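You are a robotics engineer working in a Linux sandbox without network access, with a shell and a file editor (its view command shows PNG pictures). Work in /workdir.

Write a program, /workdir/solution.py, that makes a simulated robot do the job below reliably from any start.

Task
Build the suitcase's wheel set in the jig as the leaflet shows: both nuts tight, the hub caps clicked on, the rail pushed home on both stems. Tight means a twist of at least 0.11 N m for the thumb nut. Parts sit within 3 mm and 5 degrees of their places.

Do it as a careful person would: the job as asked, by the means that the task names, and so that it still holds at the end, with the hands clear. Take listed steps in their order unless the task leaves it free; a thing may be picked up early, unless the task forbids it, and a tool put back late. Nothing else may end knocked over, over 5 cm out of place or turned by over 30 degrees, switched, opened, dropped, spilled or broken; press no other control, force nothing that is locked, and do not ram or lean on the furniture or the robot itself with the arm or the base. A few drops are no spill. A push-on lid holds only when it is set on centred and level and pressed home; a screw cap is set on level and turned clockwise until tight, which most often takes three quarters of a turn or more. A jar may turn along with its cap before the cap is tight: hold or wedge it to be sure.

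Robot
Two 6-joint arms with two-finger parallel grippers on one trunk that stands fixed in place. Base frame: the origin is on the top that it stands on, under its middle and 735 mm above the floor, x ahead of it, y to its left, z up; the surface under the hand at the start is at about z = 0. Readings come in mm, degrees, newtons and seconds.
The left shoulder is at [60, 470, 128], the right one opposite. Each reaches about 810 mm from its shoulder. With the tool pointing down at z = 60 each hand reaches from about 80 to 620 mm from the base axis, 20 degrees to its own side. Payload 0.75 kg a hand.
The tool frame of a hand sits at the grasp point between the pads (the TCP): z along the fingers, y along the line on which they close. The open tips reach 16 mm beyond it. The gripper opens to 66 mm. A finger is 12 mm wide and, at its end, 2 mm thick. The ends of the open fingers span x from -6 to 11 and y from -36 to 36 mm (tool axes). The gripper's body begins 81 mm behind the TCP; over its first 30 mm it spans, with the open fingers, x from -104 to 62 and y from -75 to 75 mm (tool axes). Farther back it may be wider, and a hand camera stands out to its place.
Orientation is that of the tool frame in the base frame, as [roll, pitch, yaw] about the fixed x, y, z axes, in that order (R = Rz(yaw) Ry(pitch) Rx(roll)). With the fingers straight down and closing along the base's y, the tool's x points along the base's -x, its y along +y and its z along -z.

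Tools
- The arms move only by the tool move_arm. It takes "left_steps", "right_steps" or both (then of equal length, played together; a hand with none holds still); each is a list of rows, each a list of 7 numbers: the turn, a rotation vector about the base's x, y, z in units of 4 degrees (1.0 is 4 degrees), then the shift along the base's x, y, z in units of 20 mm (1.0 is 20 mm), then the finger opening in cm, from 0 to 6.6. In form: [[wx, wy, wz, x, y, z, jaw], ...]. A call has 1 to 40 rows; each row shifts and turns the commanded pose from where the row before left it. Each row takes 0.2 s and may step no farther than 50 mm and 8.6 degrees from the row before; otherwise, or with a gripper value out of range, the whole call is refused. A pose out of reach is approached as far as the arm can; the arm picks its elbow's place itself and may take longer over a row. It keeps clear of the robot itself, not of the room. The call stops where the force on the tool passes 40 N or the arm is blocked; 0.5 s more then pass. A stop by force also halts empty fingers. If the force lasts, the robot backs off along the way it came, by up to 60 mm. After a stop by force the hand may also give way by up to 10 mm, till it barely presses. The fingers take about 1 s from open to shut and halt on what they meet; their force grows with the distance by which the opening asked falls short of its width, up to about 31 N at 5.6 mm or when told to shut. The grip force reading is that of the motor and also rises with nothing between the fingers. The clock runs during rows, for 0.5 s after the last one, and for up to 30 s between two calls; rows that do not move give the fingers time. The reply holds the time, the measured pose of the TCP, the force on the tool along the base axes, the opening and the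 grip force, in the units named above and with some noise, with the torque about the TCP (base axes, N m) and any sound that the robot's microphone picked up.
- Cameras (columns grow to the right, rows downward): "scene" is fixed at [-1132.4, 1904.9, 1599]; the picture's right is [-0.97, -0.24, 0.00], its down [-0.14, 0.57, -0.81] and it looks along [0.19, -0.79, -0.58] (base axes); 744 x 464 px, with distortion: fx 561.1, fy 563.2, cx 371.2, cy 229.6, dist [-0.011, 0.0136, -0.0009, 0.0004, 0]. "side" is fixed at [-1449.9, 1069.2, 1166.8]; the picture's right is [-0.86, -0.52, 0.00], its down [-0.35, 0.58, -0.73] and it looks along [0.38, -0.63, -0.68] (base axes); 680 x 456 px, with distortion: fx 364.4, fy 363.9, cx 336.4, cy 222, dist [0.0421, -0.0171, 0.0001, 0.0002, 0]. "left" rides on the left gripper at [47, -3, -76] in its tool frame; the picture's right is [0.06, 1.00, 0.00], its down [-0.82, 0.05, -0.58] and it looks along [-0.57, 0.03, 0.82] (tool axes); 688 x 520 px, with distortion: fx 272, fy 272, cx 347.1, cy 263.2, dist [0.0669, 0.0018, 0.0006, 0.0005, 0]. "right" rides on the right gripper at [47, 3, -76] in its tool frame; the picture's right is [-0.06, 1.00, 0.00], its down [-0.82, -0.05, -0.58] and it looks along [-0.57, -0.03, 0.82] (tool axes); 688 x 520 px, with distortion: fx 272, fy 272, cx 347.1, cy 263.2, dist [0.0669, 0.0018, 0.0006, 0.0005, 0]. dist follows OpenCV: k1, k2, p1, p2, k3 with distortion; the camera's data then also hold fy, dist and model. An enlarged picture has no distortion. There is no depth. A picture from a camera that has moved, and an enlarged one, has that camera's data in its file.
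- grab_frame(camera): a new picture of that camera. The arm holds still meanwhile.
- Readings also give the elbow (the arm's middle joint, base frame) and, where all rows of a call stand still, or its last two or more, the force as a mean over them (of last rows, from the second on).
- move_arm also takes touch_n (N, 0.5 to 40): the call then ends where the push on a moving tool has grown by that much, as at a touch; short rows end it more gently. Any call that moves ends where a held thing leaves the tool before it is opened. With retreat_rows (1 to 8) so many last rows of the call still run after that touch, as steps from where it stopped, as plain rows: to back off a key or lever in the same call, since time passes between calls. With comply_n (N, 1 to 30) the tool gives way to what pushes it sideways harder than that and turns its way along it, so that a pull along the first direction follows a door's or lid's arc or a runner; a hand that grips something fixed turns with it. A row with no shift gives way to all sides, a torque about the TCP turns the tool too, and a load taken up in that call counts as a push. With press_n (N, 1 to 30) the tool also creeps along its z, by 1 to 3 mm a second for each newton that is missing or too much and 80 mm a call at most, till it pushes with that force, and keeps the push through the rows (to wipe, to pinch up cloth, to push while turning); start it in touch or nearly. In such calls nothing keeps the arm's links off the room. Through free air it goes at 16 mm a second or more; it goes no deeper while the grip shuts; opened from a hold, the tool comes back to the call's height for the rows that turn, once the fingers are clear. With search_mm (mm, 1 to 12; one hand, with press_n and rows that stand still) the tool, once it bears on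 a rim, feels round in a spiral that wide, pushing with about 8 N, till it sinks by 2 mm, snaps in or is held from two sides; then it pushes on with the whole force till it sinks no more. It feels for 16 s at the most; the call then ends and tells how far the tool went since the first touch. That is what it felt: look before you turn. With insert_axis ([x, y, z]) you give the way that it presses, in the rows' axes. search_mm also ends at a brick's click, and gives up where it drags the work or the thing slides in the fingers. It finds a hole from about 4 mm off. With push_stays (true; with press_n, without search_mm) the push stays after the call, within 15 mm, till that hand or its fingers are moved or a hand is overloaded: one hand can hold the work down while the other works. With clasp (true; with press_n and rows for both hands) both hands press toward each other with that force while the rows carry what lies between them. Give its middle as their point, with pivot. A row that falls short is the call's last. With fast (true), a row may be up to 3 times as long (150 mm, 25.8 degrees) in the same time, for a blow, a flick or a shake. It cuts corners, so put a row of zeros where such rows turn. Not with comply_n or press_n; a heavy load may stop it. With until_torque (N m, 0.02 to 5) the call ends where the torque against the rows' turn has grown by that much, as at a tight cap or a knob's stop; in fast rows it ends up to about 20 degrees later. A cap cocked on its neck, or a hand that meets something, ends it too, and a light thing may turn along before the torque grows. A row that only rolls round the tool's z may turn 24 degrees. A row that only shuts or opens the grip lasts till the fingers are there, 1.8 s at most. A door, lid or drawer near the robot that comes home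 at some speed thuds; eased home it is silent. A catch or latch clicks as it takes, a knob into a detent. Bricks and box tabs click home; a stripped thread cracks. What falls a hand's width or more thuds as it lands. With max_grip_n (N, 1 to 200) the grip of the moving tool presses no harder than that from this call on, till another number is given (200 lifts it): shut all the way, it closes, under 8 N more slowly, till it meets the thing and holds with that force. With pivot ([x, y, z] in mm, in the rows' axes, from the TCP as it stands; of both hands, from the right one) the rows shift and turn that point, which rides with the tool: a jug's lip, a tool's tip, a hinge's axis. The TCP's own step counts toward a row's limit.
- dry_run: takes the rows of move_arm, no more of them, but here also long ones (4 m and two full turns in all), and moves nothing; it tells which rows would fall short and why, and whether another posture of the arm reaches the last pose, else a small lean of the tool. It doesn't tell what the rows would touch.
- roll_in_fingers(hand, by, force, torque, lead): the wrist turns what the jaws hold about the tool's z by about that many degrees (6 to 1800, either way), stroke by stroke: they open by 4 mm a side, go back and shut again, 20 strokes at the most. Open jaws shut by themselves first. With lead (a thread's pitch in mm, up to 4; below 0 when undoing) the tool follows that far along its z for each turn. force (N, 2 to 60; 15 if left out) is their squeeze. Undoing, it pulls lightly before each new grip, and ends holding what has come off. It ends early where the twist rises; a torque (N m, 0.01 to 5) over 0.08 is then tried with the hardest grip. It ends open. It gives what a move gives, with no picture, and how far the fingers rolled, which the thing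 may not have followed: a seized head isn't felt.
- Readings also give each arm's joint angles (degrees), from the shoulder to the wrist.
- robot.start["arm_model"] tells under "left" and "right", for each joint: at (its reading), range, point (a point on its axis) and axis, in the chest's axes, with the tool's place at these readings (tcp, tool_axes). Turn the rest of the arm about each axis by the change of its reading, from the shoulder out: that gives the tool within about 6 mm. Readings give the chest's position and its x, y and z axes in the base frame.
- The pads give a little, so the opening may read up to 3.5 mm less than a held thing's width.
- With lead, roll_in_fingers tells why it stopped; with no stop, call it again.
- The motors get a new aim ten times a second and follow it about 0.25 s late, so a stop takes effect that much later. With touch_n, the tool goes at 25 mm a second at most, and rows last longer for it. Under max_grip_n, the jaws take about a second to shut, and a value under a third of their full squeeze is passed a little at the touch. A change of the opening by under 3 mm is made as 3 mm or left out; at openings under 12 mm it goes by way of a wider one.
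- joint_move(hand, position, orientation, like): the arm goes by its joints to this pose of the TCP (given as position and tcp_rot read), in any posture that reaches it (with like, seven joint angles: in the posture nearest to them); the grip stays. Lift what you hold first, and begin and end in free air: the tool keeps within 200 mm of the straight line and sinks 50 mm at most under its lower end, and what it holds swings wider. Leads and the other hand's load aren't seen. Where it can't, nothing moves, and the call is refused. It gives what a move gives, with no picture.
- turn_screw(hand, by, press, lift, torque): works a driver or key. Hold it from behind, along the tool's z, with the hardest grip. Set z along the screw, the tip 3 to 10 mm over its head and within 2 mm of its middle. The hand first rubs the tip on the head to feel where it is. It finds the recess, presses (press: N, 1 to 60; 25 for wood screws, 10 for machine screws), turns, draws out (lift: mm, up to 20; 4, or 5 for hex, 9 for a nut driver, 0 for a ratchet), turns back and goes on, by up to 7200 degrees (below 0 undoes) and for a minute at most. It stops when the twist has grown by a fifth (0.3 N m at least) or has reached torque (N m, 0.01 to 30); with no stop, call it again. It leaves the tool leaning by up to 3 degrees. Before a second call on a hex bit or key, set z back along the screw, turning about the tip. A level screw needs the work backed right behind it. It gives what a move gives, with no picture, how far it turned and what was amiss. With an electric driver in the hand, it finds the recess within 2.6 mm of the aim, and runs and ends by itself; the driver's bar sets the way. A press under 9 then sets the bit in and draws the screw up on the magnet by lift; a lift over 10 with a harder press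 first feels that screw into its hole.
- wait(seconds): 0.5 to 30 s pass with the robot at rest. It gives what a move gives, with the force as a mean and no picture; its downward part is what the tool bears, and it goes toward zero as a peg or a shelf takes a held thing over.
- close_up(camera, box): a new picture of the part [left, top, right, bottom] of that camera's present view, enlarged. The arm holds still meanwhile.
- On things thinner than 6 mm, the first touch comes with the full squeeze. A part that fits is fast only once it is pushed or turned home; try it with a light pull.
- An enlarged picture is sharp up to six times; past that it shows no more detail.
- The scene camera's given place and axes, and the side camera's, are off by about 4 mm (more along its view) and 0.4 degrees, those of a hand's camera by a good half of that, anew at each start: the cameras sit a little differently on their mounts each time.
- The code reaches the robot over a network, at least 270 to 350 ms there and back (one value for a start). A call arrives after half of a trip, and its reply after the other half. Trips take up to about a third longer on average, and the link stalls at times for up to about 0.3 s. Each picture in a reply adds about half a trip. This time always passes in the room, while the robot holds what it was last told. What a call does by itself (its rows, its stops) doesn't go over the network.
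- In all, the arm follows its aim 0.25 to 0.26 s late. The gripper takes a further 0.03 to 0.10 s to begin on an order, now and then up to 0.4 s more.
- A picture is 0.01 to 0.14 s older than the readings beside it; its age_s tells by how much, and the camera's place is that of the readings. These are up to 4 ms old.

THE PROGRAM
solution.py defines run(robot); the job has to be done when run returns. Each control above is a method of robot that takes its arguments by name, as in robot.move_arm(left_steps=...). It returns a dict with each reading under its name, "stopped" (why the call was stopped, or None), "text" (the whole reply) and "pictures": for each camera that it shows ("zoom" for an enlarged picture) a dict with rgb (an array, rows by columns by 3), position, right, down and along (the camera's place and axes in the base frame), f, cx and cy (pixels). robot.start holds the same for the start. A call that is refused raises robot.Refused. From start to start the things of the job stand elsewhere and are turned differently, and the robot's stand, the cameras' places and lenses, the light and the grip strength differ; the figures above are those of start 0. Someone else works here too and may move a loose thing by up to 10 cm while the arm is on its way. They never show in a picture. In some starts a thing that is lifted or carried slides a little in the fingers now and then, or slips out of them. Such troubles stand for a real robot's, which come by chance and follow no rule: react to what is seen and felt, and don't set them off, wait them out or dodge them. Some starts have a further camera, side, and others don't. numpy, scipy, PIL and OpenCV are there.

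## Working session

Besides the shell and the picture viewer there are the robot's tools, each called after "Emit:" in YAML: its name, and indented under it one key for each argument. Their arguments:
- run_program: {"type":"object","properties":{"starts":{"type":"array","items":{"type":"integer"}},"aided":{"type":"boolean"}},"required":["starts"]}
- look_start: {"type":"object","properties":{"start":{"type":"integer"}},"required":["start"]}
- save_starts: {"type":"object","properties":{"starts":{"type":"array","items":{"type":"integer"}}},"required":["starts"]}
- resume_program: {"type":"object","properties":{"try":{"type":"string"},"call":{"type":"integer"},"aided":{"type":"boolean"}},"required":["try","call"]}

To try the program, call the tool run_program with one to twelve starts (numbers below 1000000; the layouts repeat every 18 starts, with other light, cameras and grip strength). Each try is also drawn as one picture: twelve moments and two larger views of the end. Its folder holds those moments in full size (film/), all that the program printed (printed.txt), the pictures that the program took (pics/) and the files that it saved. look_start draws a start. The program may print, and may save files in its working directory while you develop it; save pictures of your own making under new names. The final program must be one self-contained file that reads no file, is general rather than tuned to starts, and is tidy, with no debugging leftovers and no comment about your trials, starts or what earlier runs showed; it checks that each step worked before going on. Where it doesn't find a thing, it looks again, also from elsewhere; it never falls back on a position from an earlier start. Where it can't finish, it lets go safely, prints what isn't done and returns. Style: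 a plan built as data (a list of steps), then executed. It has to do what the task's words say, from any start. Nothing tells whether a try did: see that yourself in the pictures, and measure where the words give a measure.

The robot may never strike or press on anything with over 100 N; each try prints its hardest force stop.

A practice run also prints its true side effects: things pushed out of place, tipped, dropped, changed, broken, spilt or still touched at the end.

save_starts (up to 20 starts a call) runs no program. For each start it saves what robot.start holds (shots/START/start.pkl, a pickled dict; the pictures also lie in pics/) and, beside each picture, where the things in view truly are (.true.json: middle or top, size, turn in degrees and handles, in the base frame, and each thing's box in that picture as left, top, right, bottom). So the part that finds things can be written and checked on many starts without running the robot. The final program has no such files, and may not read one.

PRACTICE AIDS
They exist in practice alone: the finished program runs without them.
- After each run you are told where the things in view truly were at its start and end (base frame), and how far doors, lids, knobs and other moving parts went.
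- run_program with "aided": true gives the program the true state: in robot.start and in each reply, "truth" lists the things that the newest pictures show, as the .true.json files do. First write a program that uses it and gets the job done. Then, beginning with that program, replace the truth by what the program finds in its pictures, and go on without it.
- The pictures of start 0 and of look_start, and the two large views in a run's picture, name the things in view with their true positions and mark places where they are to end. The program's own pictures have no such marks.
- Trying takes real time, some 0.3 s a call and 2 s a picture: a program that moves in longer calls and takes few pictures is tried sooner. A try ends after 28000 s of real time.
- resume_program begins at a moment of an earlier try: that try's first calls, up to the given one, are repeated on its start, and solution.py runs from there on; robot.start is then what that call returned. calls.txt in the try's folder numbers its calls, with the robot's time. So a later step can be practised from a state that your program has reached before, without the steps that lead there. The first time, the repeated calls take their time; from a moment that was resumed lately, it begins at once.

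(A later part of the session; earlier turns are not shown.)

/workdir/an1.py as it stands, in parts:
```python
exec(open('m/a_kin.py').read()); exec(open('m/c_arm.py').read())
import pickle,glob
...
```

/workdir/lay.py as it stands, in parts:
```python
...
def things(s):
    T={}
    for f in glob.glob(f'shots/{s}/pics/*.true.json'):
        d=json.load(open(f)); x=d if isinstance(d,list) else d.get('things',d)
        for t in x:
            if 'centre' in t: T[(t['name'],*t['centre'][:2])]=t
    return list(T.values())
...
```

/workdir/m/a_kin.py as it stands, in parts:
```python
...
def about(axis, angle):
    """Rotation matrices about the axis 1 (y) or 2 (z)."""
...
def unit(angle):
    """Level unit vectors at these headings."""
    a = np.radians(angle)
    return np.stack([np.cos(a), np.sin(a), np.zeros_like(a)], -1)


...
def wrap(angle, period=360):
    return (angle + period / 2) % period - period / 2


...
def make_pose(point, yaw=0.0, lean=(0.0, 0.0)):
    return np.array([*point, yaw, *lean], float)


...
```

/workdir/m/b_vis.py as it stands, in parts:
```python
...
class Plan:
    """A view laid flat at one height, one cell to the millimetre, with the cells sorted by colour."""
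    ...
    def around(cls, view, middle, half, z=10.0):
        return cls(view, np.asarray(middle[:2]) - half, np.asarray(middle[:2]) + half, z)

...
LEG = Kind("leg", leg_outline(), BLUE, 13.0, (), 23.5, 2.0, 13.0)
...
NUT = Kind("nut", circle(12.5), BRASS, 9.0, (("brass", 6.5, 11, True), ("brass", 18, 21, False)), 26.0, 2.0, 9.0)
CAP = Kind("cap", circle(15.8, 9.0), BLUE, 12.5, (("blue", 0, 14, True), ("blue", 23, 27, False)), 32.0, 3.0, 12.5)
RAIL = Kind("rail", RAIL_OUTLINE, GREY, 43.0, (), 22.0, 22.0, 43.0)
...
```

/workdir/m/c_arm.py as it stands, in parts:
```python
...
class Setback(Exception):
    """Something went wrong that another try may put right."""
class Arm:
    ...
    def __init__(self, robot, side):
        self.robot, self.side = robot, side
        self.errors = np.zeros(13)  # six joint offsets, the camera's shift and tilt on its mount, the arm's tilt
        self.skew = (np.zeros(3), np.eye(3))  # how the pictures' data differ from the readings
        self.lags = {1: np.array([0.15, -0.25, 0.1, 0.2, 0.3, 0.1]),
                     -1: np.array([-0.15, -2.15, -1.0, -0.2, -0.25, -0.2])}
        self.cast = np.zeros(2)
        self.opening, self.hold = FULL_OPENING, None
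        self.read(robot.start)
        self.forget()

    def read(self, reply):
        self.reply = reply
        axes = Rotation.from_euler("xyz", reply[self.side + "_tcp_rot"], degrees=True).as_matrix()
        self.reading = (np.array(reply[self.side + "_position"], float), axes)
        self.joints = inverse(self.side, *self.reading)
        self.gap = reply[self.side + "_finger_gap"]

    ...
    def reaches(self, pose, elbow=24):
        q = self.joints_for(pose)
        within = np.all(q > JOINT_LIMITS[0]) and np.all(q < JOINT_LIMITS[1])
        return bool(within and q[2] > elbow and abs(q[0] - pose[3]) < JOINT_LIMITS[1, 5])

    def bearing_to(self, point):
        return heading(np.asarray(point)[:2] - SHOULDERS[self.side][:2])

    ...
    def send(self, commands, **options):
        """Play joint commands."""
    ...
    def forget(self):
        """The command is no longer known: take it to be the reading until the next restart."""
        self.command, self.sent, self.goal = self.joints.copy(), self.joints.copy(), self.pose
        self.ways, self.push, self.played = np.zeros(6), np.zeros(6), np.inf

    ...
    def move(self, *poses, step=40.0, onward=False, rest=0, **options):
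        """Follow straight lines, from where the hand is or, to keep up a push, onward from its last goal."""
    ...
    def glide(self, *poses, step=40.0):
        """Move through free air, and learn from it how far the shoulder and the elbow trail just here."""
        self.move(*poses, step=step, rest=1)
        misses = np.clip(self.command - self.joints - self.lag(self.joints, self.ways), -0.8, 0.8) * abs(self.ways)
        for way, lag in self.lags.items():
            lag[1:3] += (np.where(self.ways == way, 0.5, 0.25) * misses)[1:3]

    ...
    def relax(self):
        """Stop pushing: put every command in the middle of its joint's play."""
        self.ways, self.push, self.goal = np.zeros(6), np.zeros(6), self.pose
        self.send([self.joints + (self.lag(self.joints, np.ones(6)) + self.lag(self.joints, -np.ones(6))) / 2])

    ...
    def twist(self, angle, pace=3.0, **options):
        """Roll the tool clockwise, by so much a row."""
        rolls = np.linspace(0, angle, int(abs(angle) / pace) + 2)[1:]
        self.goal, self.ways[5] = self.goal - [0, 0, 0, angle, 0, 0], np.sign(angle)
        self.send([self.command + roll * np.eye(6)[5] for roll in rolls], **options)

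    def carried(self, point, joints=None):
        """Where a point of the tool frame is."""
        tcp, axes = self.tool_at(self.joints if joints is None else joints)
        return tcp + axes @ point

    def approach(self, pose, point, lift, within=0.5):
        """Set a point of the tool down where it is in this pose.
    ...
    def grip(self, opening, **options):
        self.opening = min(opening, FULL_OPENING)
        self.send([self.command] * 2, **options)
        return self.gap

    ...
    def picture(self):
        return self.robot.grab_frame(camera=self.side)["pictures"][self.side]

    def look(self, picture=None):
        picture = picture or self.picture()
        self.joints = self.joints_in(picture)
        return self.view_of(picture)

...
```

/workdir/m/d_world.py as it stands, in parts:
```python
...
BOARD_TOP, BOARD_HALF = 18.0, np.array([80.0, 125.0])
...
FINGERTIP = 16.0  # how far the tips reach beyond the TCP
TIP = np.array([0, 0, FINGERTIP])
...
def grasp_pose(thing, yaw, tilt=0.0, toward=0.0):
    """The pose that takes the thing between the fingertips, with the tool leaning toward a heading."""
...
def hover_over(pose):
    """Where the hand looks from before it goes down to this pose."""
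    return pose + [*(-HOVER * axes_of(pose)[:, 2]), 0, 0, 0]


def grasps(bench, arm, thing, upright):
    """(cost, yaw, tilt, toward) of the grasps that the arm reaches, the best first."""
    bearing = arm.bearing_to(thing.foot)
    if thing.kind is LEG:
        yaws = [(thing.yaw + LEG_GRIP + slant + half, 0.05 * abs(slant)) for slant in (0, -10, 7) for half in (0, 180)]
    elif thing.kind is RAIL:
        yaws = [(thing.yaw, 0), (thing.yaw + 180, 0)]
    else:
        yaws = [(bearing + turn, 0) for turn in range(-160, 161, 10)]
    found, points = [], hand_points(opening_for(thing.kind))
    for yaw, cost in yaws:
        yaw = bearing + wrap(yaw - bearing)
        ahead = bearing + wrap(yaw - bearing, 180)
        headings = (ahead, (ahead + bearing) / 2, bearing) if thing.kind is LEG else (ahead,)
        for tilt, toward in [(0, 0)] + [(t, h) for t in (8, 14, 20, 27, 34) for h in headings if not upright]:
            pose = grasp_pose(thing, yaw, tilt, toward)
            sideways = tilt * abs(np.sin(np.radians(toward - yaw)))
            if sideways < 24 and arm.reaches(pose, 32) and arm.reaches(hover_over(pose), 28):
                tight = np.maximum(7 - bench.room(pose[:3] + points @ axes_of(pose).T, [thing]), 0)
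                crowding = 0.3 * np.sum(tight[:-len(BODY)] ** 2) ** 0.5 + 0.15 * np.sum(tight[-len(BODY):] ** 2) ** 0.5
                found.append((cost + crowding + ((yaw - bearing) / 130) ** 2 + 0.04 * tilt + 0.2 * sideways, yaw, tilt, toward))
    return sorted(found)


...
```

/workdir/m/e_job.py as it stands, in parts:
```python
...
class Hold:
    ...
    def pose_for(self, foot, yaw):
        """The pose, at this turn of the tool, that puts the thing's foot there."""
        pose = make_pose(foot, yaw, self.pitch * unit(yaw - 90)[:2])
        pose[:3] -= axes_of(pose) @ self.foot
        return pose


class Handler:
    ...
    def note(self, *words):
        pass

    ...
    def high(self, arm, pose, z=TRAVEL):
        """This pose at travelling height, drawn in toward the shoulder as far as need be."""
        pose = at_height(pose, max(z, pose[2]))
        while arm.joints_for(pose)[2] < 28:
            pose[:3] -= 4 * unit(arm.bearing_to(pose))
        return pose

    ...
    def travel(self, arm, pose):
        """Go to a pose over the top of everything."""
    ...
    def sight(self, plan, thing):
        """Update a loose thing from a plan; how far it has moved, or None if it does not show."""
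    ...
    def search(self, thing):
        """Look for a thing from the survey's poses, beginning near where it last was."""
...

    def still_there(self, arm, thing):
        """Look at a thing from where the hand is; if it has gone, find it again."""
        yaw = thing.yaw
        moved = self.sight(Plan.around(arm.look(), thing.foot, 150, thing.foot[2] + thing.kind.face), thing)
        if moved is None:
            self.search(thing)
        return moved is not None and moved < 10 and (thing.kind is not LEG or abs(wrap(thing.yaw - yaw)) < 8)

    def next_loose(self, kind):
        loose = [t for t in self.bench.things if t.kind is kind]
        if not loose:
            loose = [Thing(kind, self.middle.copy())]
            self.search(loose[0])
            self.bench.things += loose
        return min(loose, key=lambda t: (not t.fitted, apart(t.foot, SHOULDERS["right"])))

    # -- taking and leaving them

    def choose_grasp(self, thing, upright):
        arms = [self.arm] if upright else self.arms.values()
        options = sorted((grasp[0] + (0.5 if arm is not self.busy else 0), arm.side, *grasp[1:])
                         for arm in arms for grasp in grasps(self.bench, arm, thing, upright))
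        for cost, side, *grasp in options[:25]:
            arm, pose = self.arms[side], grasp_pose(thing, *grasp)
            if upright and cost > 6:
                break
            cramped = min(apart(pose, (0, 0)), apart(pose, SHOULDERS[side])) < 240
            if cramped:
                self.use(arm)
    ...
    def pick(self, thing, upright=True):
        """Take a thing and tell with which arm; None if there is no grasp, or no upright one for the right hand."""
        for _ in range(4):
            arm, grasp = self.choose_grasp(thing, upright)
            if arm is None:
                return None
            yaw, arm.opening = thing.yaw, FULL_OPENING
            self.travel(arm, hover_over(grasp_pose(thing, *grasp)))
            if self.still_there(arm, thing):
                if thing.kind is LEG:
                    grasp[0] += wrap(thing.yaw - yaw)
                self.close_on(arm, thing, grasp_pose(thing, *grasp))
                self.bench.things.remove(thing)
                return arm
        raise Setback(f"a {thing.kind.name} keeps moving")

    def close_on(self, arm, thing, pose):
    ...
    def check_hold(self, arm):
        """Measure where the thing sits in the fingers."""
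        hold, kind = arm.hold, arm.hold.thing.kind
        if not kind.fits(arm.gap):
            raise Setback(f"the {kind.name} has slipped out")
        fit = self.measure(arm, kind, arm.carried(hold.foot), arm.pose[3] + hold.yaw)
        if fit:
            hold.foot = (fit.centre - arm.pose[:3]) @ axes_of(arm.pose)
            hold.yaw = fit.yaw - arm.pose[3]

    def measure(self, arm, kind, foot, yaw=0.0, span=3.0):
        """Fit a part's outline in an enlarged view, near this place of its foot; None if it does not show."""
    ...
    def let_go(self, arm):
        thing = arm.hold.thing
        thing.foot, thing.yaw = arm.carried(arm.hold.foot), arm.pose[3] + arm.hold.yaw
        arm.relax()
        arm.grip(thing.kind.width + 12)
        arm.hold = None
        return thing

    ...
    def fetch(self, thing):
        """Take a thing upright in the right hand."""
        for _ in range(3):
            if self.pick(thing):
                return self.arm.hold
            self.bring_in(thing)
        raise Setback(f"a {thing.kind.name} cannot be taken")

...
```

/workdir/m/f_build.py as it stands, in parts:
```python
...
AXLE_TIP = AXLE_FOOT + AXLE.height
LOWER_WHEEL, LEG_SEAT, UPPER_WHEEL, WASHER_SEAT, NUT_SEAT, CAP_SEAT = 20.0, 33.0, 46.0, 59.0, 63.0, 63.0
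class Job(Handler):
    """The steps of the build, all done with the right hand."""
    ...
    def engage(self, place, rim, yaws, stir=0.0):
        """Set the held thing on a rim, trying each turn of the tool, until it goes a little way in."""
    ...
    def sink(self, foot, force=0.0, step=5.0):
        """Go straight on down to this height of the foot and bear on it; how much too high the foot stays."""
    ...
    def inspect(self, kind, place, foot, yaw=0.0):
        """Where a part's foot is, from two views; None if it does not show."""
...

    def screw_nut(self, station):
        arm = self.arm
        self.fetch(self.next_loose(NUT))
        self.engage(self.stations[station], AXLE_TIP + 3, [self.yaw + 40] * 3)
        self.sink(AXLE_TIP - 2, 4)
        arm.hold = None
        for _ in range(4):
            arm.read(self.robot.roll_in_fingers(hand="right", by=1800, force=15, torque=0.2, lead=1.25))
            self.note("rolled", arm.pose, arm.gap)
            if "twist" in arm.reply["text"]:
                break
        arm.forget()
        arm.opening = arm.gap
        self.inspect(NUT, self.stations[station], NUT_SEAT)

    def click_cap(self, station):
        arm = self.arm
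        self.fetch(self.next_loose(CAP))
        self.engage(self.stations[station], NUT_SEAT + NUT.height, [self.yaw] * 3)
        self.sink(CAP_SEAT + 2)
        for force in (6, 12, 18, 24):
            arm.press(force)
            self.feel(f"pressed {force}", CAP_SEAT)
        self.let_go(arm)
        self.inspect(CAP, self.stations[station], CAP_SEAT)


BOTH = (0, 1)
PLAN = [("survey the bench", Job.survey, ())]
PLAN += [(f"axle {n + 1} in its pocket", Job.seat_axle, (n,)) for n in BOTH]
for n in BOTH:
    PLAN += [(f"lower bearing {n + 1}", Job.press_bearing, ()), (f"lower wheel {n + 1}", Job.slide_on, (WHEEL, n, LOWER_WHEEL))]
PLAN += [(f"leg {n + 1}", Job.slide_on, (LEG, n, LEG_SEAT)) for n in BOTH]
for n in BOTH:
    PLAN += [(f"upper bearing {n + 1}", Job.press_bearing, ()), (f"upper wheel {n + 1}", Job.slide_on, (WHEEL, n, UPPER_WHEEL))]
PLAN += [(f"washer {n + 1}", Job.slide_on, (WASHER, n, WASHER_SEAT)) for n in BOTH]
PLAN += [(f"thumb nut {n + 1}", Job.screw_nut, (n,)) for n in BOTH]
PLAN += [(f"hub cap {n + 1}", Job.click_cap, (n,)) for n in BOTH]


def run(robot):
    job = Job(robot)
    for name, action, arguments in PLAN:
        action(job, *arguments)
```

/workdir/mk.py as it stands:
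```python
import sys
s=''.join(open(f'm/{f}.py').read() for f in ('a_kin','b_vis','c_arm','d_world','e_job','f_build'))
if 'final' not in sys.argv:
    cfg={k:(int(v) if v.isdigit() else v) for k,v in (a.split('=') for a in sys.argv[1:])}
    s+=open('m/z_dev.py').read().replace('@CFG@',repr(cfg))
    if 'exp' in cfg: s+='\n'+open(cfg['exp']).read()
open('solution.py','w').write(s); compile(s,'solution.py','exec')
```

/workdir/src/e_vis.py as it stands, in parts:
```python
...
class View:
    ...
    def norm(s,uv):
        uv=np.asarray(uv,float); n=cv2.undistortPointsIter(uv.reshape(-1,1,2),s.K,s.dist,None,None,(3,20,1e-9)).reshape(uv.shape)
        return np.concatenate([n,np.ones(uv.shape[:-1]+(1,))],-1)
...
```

```bash
cd /workdir && python - <<'EOF'
s=open('m/c_arm.py').read()
s=s.replace('''                self.forget()
                raise Setback(''','''                self.forget()
                if "until_torque" in options and "torque" in str(self.reply["stopped"]):
                    return
                raise Setback(''')
open('m/c_arm.py','w').write(s)

s=open('m/e_job.py').read()
a=s.index('    def still_there'); b=s.index('    def next_loose')
s=s[:a]+'''    def still_there(self, arm, thing):
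        """Look at a thing from where the hand is; if it has gone, find it again."""
        yaw, view = thing.yaw, arm.look()
        moved = self.sight(Plan.around(view, thing.foot, 160, thing.foot[2] + thing.kind.face), thing)
        if moved is None:
            self.search(thing)
            return False
        if thing.kind is RAIL:
            return moved < 15 and self.trace_rail(view, thing)
        return moved < 10 and (thing.kind is not LEG or abs(wrap(thing.yaw - yaw)) < 8)

    def over_rail(self, arm, rail):
        """Go where the camera looks straight down on the rail's middle, with the rail across the picture."""
        bearing = arm.bearing_to(rail.foot)
        yaws = bearing + wrap(rail.yaw + np.array([90, -90]) - bearing)
        poses = [make_pose(rail.foot + 47 * unit(yaw) + [0, 0, 180], yaw) for yaw in sorted(yaws, key=lambda yaw: abs(yaw - bearing))]
        self.travel(arm, next((pose for pose in poses if arm.reaches(pose)), self.high(arm, poses[0])))

    def trace_rail(self, view, rail):
        for span in (9.0, 3.0):
            fit = view.fit(RAIL.outline, RAIL.colour, rail.foot + [0, 0, RAIL.face], rail.yaw, span)
            self.note("rail", fit and (fit.centre, fit.yaw, fit.growth, fit.share, fit.contrast))
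            if fit is None:
                return False
            rail.foot[:2], rail.yaw = fit.centre[:2], fit.yaw
        return fit.share > 0.5

'''+s[b:]
s=s.replace('''            self.travel(arm, hover_over(grasp_pose(thing, *grasp)))
            if self.still_there(arm, thing):
                if thing.kind is LEG:
                    grasp[0] += wrap(thing.yaw - yaw)
''','''            if thing.kind is RAIL:
                self.over_rail(arm, thing)
            else:
                self.travel(arm, hover_over(grasp_pose(thing, *grasp)))
            if self.still_there(arm, thing):
                if thing.kind in (LEG, RAIL):
                    grasp[0] += wrap(thing.yaw - yaw, 180)
                if thing.kind is RAIL:
                    self.travel(arm, hover_over(grasp_pose(thing, *grasp)))
''')
s=s.replace('''        fit = self.measure(arm, kind, arm.carried(hold.foot), arm.pose[3] + hold.yaw)
''','''        fit = kind is not RAIL and self.measure(arm, kind, arm.carried(hold.foot), arm.pose[3] + hold.yaw)
''')
open('m/e_job.py','w').write(s)

s=open('m/f_build.py').read()
a=s.index('    def screw_nut'); b=s.index('    def click_cap')
s=s[:a]+'''    def screw_nut(self, station):
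        """Start a nut on its thread and turn it, stroke by stroke, until it holds the twist."""
        arm, place = self.arm, self.stations[station]
        self.fetch(self.next_loose(NUT))
        start = make_pose((*place[:2], NUT_SEAT + 3.5 + FINGERTIP), arm.bearing_to(place) + 155)
        self.engage(place, AXLE_TIP + 0.5, [start[3]] * 6)
        self.sink(AXLE_TIP - 5)
        arm.hold = None
        for stroke in range(14):
            arm.grip(0, max_grip_n=16)
            arm.twist(310, 8.4, until_torque=0.2)
            self.note("stroke", stroke, (arm.pose - start), arm.gap, (arm.sent - arm.joints)[5], np.array(arm.reply["right_wrist_torque"]), arm.reply["stopped"])
            arm.relax()
            arm.grip(0, max_grip_n=200)
            arm.twist(3.6, 0.6)
            arm.send([arm.command] * 3)
            wound = (arm.sent - arm.joints)[5]
            self.note("wound", wound, np.array(arm.reply["right_wrist_torque"]))
            if wound > 2.4 and station == 1:
                for k in range(8):
                    arm.twist(2, 0.6)
                    arm.send([arm.command] * 3)
                    self.note("over", (arm.sent - arm.joints)[5], arm.joints[5], np.array(arm.reply["right_wrist_torque"]))
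            arm.relax()
            arm.grip(NUT.width + 14)
            if wound > 2.4:
                break
            arm.twist(arm.pose[3] - start[3], 8.4)
            if np.linalg.norm(arm.carried(TIP) - start[:3] + TIP) > 1.8:
                arm.approach(start, TIP, 2, 0.8)
        self.inspect(NUT, place, NUT_SEAT)

'''+s[b:]
s=s.replace('''BOTH = (0, 1)''','''BOTH = (0, 1)''').replace('''        self.inspect(CAP, self.stations[station], CAP_SEAT)
''','''        self.inspect(CAP, self.stations[station], CAP_SEAT)

    def rail_place(self, short):
        """The rail's foot when it stands this far short of home."""
        return self.stations.mean(0) + about(2, self.yaw) @ [-63 - short, -12, BOARD_TOP]

    def stand_rail(self):
        """Stand the rail on the board behind the stems."""
        arm = self.arm
        hold = self.fetch(self.next_loose(RAIL))
        bearing = arm.bearing_to(self.middle)
        yaw = bearing + wrap(self.yaw + 90 - bearing, 180)
        pose = hold.pose_for(self.rail_place(33), yaw)
        self.travel(arm, hover_over(pose))
        arm.glide(pose + [0, 0, 15, 0, 0, 0], step=20)
        arm.approach(pose - [0, 0, 0.5, 0, 0, 0], hold.foot, 5)
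        rail = self.let_go(arm)
        rail.foot[2] = BOARD_TOP
        self.bench.things.append(rail)
        self.over_rail(arm, rail)
        self.trace_rail(arm.look(), rail)
        self.note("rail off", rail.foot - self.rail_place(33))

    def push_rail(self):
        arm, rail = self.arm, self.next_loose(RAIL)
        bearing = arm.bearing_to(self.middle)
        yaw = bearing + wrap(rail.yaw - bearing, 180)
        self.travel(arm, hover_over(grasp_pose(rail, yaw)))
        self.close_on(arm, rail, grasp_pose(rail, yaw))
        hold, yaw = arm.hold, bearing + wrap(self.yaw + 90 - bearing, 180)
        for short in (29, 24, 20, 15, 10, 5, 0, -5, -10, -15, -20):
            arm.move(hold.pose_for(self.rail_place(short), yaw), step=2, onward=short < 29, rest=3)
            self.note("push", short, arm.carried(hold.foot) - self.rail_place(0), arm.pose[3:], "e", arm.sent - arm.joints, "q", arm.joints,
                      np.array(arm.reply["right_contact_force"]), np.array(arm.reply["right_wrist_torque"]))
        self.let_go(arm)
        rail.foot[2] = BOARD_TOP
        self.over_rail(arm, rail)
        self.trace_rail(arm.look(), rail)
        self.note("rail off", rail.foot - self.rail_place(0))
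''')
s=s.replace('''

def run(robot)''','''PLAN += [("stand the rail", Job.stand_rail, ()), ("push the rail home", Job.push_rail, ())]


def run(robot)''')
open('m/f_build.py','w').write(s)
EOF
python mk.py resume=runs/026_start0/state15.pkl.gz
```

```text
(no output)
```

Emit:
resume_program:
  try: "026_start0"
  call: 731
  aided: true

```text
start 0: the program ran to its end; ended at 3452 s after 997 calls; force stops 0; side effects: none; picture: runs/028_start0/film.png
truly, at the start (base frame, mm): wheel axle middle [218.0, -242.0, 31.0], turned -92.0 degrees; wheel bearing middle [515.0, 189.0, 7.0], turned -99.0 degrees; suitcase wheel middle [609.0, 58.0, 6.0], turned 13.0 degrees; wheel bearing middle [273.0, 148.0, 7.0], turned -6.0 degrees; suitcase wheel middle [147.0, -38.0, 6.0], turned -86.0 degrees; castor leg middle [363.0, 32.0, 7.0], turned -95.0 degrees; wheel washer middle [428.0, -366.0, 20.0], turned -103.0 degrees; wheel axle middle [541.0, -476.0, 31.0], turned 143.0 degrees; wheel bearing middle [455.0, -194.0, 7.0], turned 115.0 degrees; suitcase wheel middle [227.0, 38.0, 6.0], turned 140.0 degrees; suitcase wheel middle [467.0, -89.0, 6.0], turned -60.0 degrees; castor leg middle [127.0, 65.0, 7.0], turned 6.0 degrees; wheel washer middle [414.0, -426.0, 20.0], turned -103.0 degrees; castor rail middle [110.0, -256.0, 22.0], turned 77.0 degrees; thumb nut middle [302.0, -342.0, 5.0], turned 116.0 degrees; hub cap middle [467.0, -493.0, 6.0], turned 48.0 degrees
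truly, at the end (base frame, mm): wheel axle middle [375.0, -244.0, 43.0], turned -151.0 degrees; suitcase wheel middle [375.0, -94.0, 52.0], turned -79.0 degrees; suitcase wheel middle [376.0, -244.0, 26.0], turned -176.0 degrees; castor leg middle [342.0, -101.0, 40.0], turned -89.0 degrees; wheel washer middle [375.0, -94.0, 61.0], turned -166.0 degrees; wheel axle middle [375.0, -94.0, 43.0], turned 149.0 degrees; suitcase wheel middle [375.0, -93.0, 26.0], turned 66.0 degrees; suitcase wheel middle [376.0, -244.0, 52.0], turned -116.0 degrees; castor leg middle [343.0, -251.0, 40.0], turned -90.0 degrees; wheel washer middle [375.0, -244.0, 61.0], turned -25.0 degrees; castor rail middle [110.0, -256.0, 22.0], turned 77.0 degrees; thumb nut middle [375.0, -244.0, 68.0], turned -85.0 degrees; hub cap middle [467.0, -493.0, 6.0], turned 48.0 degrees; thumb nut middle [350.0, -163.0, 31.0], turned -78.0 degrees; hub cap middle [279.0, -466.0, 6.0], turned -3.0 degrees; fan stand middle [330.0, 495.0, 91.0], turned -90.0 degrees
FAILED 15 thumb nut 1 Setback('a nut keeps moving')
```

```bash
cd /workdir; sed -n '/^== 15/,$p' runs/028_start0/log.txt | sed -E 's/truth .*((nut|cap|rail)\[[^ ]*).*/truth \1/' | grep -v -E "dry_run|grasp|gap|sight|measure|wound [01]\.|engaged" | cut -c1-210 | head -120
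```

```text
== 15 thumb nut 1 (call 731, t 0, cpu 0)
    truth nut[302,-342,5]z[0.0,9.0]t0
    truth nut[377,-244,99]z[94.0,103.0]t1
754 dipped [-0.13 -0.82 -3.27]
755 sunk 69.00 excess 1.69 off [ 0.68 -0.03 0.06 -0.19 0.08] e [ 0.07 -0.3 0.56 -0.1 -0.81 0.17] [ 2. 2. 15.] 24.30
757 stroke 0 [ -0.31 -0.19 2.5 -308.73 -0.35 0.24] 24.70 0.73 [-0.02 0.06 0.06] None
768 stroke 1 [ -0.88 -0.8 -2.23 -309.66 0.19 0.25] 23.90 0.46 [0.11 0.09 0.06] None
772 wound -0.12 [0.05 0. 0.01]
777 stroke 2 [ -0.47 -0.25 -0.67 -309.37 0.18 0.02] 24.70 0.38 [-0.07 0.23 -0.03] None
786 stroke 3 [ 0.12 -0.66 0.5 -309.77 0.2 -0.11] 24.30 0.37 [-0.17 0.14 0.06] None
790 wound -0.10 [0.05 0.05 0.02]
795 stroke 4 [ 0.03 -1.1 0.87 -309.68 0.1 -0.29] 24.30 0.16 [-0.12 0.06 0.01] None
810 stroke 5 [ 1.63 1.14 -0.54 -309.45 0.15 0.16] 24.70 0.67 [ 0.06 -0.3 0.06] None
814 wound -0.26 [ 0.03 0.06 -0.02]
821 stroke 6 [ -0.67 -1.1 -3.07 -308.78 -0.24 0.04] 24.70 1.01 [ 0.11 -0.22 0.23] None
    truth nut[464,-251,5]z[0.0,9.0]t0
    truth nut[374,-242,99]z[94.0,103.0]t0
851 dipped [-0.08 -1.11 -1.51]
    truth nut[377,-242,101]z[96.0,105.0]t1
858 dipped [-0.01 -0.1 -2.6 ]
859 sunk 69.00 excess 2.40 off [-0.31 0.09 -0.13 0.03 -0.07] e [ 0.05 0.01 0.29 0.09 -0.57 0.05] [-1. -1. 11.] 24.30
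861 stroke 0 [ 1.12 2.22 6.02 -309.34 0.46 -0.11] 24.30 0.74 [-0.17 0.18 0.07] None
872 stroke 1 [ 1.46 4.09 -0.36 -308.42 0.77 -0.85] 21.70 1.18 [0. 0.13 0.18] None
883 stroke 2 [ -0.01 -1. -0.99 -308.84 -0.02 0.4 ] 25.10 1.30 [-0.03 -0.03 0.18] None
892 stroke 3 [ 1.26 1.88 1.77 -309.27 0.35 -0.29] 23.20 0.70 [-0.06 0.16 0.05] None
896 wound -0.29 [-0.1 0.13 0.02]
1220 SETBACK a nut keeps moving
1474 SETBACK a nut keeps moving
1728 SETBACK a nut keeps moving
FAILED Traceback (most recent call last):
  File "solution.py", line 1508, in run
    job.attempt(action, arguments) if hasattr(job, 'attempt') else action(job, *arguments)
    ~~~~~~~~~~~^^^^^^^^^^^^^^^^^^^
  File "solution.py", line 1180, in attempt
    return action(self, *arguments)
  File "solution.py", line 1337, in screw_nut
    self.fetch(self.next_loose(NUT))
    ~~~~~~~~~~^^^^^^^^^^^^^^^^^^^^^^
  File "solution.py", line 1146, in fetch
    if self.pick(thing):
       ~~~~~~~~~^^^^^^^
  File "solution.py", line 1054, in pick
    raise Setback(f"a {thing.kind.name} keeps moving")
<run_path>.Setback: a nut keeps moving
```

```bash
cd /workdir; ls; wc -l m/*.py; sed -n '/^== 15/,$p' runs/028_start0/log.txt | cut -c1-220 | head -150
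```

```text
an1.py
cal1.py
cal2.py
cal3.py
cal4.py
cal5.py
cal6.py
cal7.py
cal8.py
cal9.py
col0.py
cov.py
cv1.py
cv2_.py
cv3.py
cv4.py
cv5.py
fr1.py
fr2.py
fr3.py
fr4.py
fr5.py
hx.py
kin0.py
lay.py
lg.py
lg2.py
lg3.py
lo.sh
m
mk.py
mv.py
pics
pk.py
rect.py
runs
shots
solution.py
src
start0
tile.py
v
x
   98 m/a_kin.py
  260 m/b_vis.py
  294 m/c_arm.py
  172 m/d_world.py
  340 m/e_job.py
  269 m/f_build.py
   78 m/z_dev.py
 1511 total
== 15 thumb nut 1 (call 731, t 0, cpu 0)
731 grasp nut right 0.00 [28.71 0. 0. ]
735 sight nut [ 293.18 -342.47 0. ] 0.24 -0.10 1.00
743 at grasp [ 1.01 0.98 0.24 0.08 0.51 -0.63]
744 gap 24.30 [ 0.4 0.49 -0.73 -0.02 0.41 -0.46]
    truth nut[302,-342,5]z[0.0,9.0]t0
745 measure nut z 0.00 ([0.24 0.58 0. ] 0.00 -0.18 0.88 27.04)
    truth bearing[375,-244,53]z[46.0,59.0]t0 wheel[375,-244,26]z[20.0,32.0]t0 wheel[375,-244,52]z[46.0,58.0]t0 leg[342,-251,40]z[33.0,46.0]t0 washer[375,-244,61]z[59.0,63.0]t0 nut[377,-244,99]z[94.0,103.0]t1
749 measure nut z 93.90 ([0.27 0. 0. ] 0.00 -0.17 0.77 30.76)
753 engaged [ 0.25 -0.04 1.12]
754 dipped [-0.13 -0.82 -3.27]
755 sunk 69.00 excess 1.69 off [ 0.68 -0.03 0.06 -0.19 0.08] e [ 0.07 -0.3 0.56 -0.1 -0.81 0.17] [ 2. 2. 15.] 24.30
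757 stroke 0 [ -0.31 -0.19 2.5 -308.73 -0.35 0.24] 24.70 0.73 [-0.02 0.06 0.06] None
761 wound 0.52 [-0.19 0.15 0.07]
768 stroke 1 [ -0.88 -0.8 -2.23 -309.66 0.19 0.25] 23.90 0.46 [0.11 0.09 0.06] None
772 wound -0.12 [0.05 0. 0.01]
777 stroke 2 [ -0.47 -0.25 -0.67 -309.37 0.18 0.02] 24.70 0.38 [-0.07 0.23 -0.03] None
781 wound 0.18 [ 0.13 -0.04 0.02]
786 stroke 3 [ 0.12 -0.66 0.5 -309.77 0.2 -0.11] 24.30 0.37 [-0.17 0.14 0.06] None
790 wound -0.10 [0.05 0.05 0.02]
795 stroke 4 [ 0.03 -1.1 0.87 -309.68 0.1 -0.29] 24.30 0.16 [-0.12 0.06 0.01] None
799 wound 0.54 [-0.23 0.14 0.06]
810 stroke 5 [ 1.63 1.14 -0.54 -309.45 0.15 0.16] 24.70 0.67 [ 0.06 -0.3 0.06] None
814 wound -0.26 [ 0.03 0.06 -0.02]
821 stroke 6 [ -0.67 -1.1 -3.07 -308.78 -0.24 0.04] 24.70 1.01 [ 0.11 -0.22 0.23] None
825 wound 0.36 [-0.01 0.14 0.19]
  #832 move_arm: stopped in row 7 (right hand): the held thing left the tool; the commanded pose is now the measured one
832 SETBACK the right arm stopped short: stopped in row 7 (right hand): the held thing left the tool; the commanded pose is now the measured one
835 grasp nut right 0.00 [28.89 0. 0. ]
837 sight nut [ 456.27 -251.24 0. ] 0.39 -0.09 1.00
841 at grasp [-0.69 -0.23 -0.14 0.27 0.08 -0.39]
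842 gap 24.70 [-0.5 -0.76 -0.44 0.26 -0.16 -0.4 ]
    truth nut[464,-251,5]z[0.0,9.0]t0
843 measure nut z 0.00 ([-0.05 0.24 0. ] 0.00 -0.20 0.88 29.92)
    truth wheel[375,-244,26]z[20.0,32.0]t0 wheel[375,-244,52]z[46.0,58.0]t0 leg[343,-251,40]z[33.0,46.0]t0 washer[375,-244,61]z[59.0,63.0]t0 nut[375,-244,68]z[64.0,73.0]t0 nut[374,-242,99]z[94.0,103.0]t0
847 measure nut z 94.47 ([-0.1 0.13 0. ] 0.00 -0.24 0.79 29.38)
850 engaged [ 0.58 -1.57 -0.26]
851 dipped [-0.08 -1.11 -1.51]
    truth wheel[375,-244,26]z[20.0,32.0]t0 wheel[375,-244,52]z[46.0,58.0]t0 leg[343,-251,40]z[33.0,46.0]t0 washer[375,-244,61]z[59.0,63.0]t0 nut[375,-244,68]z[64.0,73.0]t0 nut[377,-242,101]z[96.0,105.0]t1
855 measure nut z 96.20 ([-0.19 0.18 0. ] -0.00 -0.18 0.75 31.30)
857 engaged [ 0.45 0.13 -0.84]
858 dipped [-0.01 -0.1 -2.6 ]
859 sunk 69.00 excess 2.40 off [-0.31 0.09 -0.13 0.03 -0.07] e [ 0.05 0.01 0.29 0.09 -0.57 0.05] [-1. -1. 11.] 24.30
861 stroke 0 [ 1.12 2.22 6.02 -309.34 0.46 -0.11] 24.30 0.74 [-0.17 0.18 0.07] None
865 wound 0.58 [ 0.08 -0.11 0.02]
872 stroke 1 [ 1.46 4.09 -0.36 -308.42 0.77 -0.85] 21.70 1.18 [0. 0.13 0.18] None
876 wound 0.14 [ 0.19 -0.11 0.01]
883 stroke 2 [ -0.01 -1. -0.99 -308.84 -0.02 0.4 ] 25.10 1.30 [-0.03 -0.03 0.18] None
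887 wound 1.05 [-0.16 0.17 0.16]
892 stroke 3 [ 1.26 1.88 1.77 -309.27 0.35 -0.29] 23.20 0.70 [-0.06 0.16 0.05] None
896 wound -0.29 [-0.1 0.13 0.02]
  #903 move_arm: stopped in row 5 (right hand): the torque grew by the amount asked; the commanded pose is now the measured one
903 stroke 4 [ -1.87 0.15 -1.89 -30.27 -0.13 0.36] 24.30 0.00 [-0.1 0.05 0. ] stopped in row 5 (right hand): the torque grew by the amount asked; the commanded pose is now the measured one
907 wound 1.29 [ 0.02 -0.18 0.17]
  #912 move_arm: stopped in row 8 (right hand): the held thing left the tool; the commanded pose is now the measured one
912 SETBACK the right arm stopped short: stopped in row 8 (right hand): the held thing left the tool; the commanded pose is now the measured one
967 sight nut [ 345.92 -162.62 18. ] 22.24 0.20 0.85
967 grasp nut right 0.00 [47.07 0. 0. ]
1031 sight nut [ 346.11 -162.76 18. ] 0.23 0.26 0.88
1031 grasp nut right 0.00 [47.04 0. 0. ]
1094 sight nut [ 345.96 -162.6 18. ] 0.22 0.42 0.88
1094 grasp nut right 0.00 [47.07 0. 0. ]
1157 sight nut [ 346.19 -162.44 18. ] 0.28 0.37 0.83
1157 grasp nut right 0.00 [47.06 0. 0. ]
1220 sight nut [ 346.2 -162.68 18. ] 0.24 0.35 0.81
1220 SETBACK a nut keeps moving
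1222 grasp nut right 0.00 [47.04 0. 0. ]
1285 sight nut [ 345.98 -162.56 18. ] 0.26 0.31 0.96
1285 grasp nut right 0.00 [47.07 0. 0. ]
1348 sight nut [ 346.04 -162.38 18. ] 0.19 0.36 0.83
1348 grasp nut right 0.00 [47.08 0. 0. ]
1411 sight nut [ 345.89 -162.42 18. ] 0.15 0.21 0.83
1411 grasp nut right 0.00 [47.09 0. 0. ]
1474 sight nut [ 346.08 -162.69 18. ] 0.33 0.40 0.85
1474 SETBACK a nut keeps moving
1476 grasp nut right 0.00 [47.05 0. 0. ]
1539 sight nut [ 346.28 -162.66 18. ] 0.20 0.33 0.85
1539 grasp nut right 0.00 [47.03 0. 0. ]
1602 sight nut [ 346.06 -162.46 18. ] 0.29 0.31 0.90
1602 grasp nut right 0.00 [47.07 0. 0. ]
1665 sight nut [ 345.94 -162.35 18. ] 0.17 0.29 0.85
1665 grasp nut right 0.00 [47.09 0. 0. ]
1728 sight nut [ 346.16 -162.77 18. ] 0.47 0.38 0.81
1728 SETBACK a nut keeps moving
FAILED Traceback (most recent call last):
  File "solution.py", line 1508, in run
    job.attempt(action, arguments) if hasattr(job, 'attempt') else action(job, *arguments)
    ~~~~~~~~~~~^^^^^^^^^^^^^^^^^^^
  File "solution.py", line 1180, in attempt
    return action(self, *arguments)
  File "solution.py", line 1337, in screw_nut
    self.fetch(self.next_loose(NUT))
    ~~~~~~~~~~^^^^^^^^^^^^^^^^^^^^^^
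  File "solution.py", line 1146, in fetch
    if self.pick(thing):
       ~~~~~~~~~^^^^^^^
  File "solution.py", line 1054, in pick
    raise Setback(f"a {thing.kind.name} keeps moving")
<run_path>.Setback: a nut keeps moving
```

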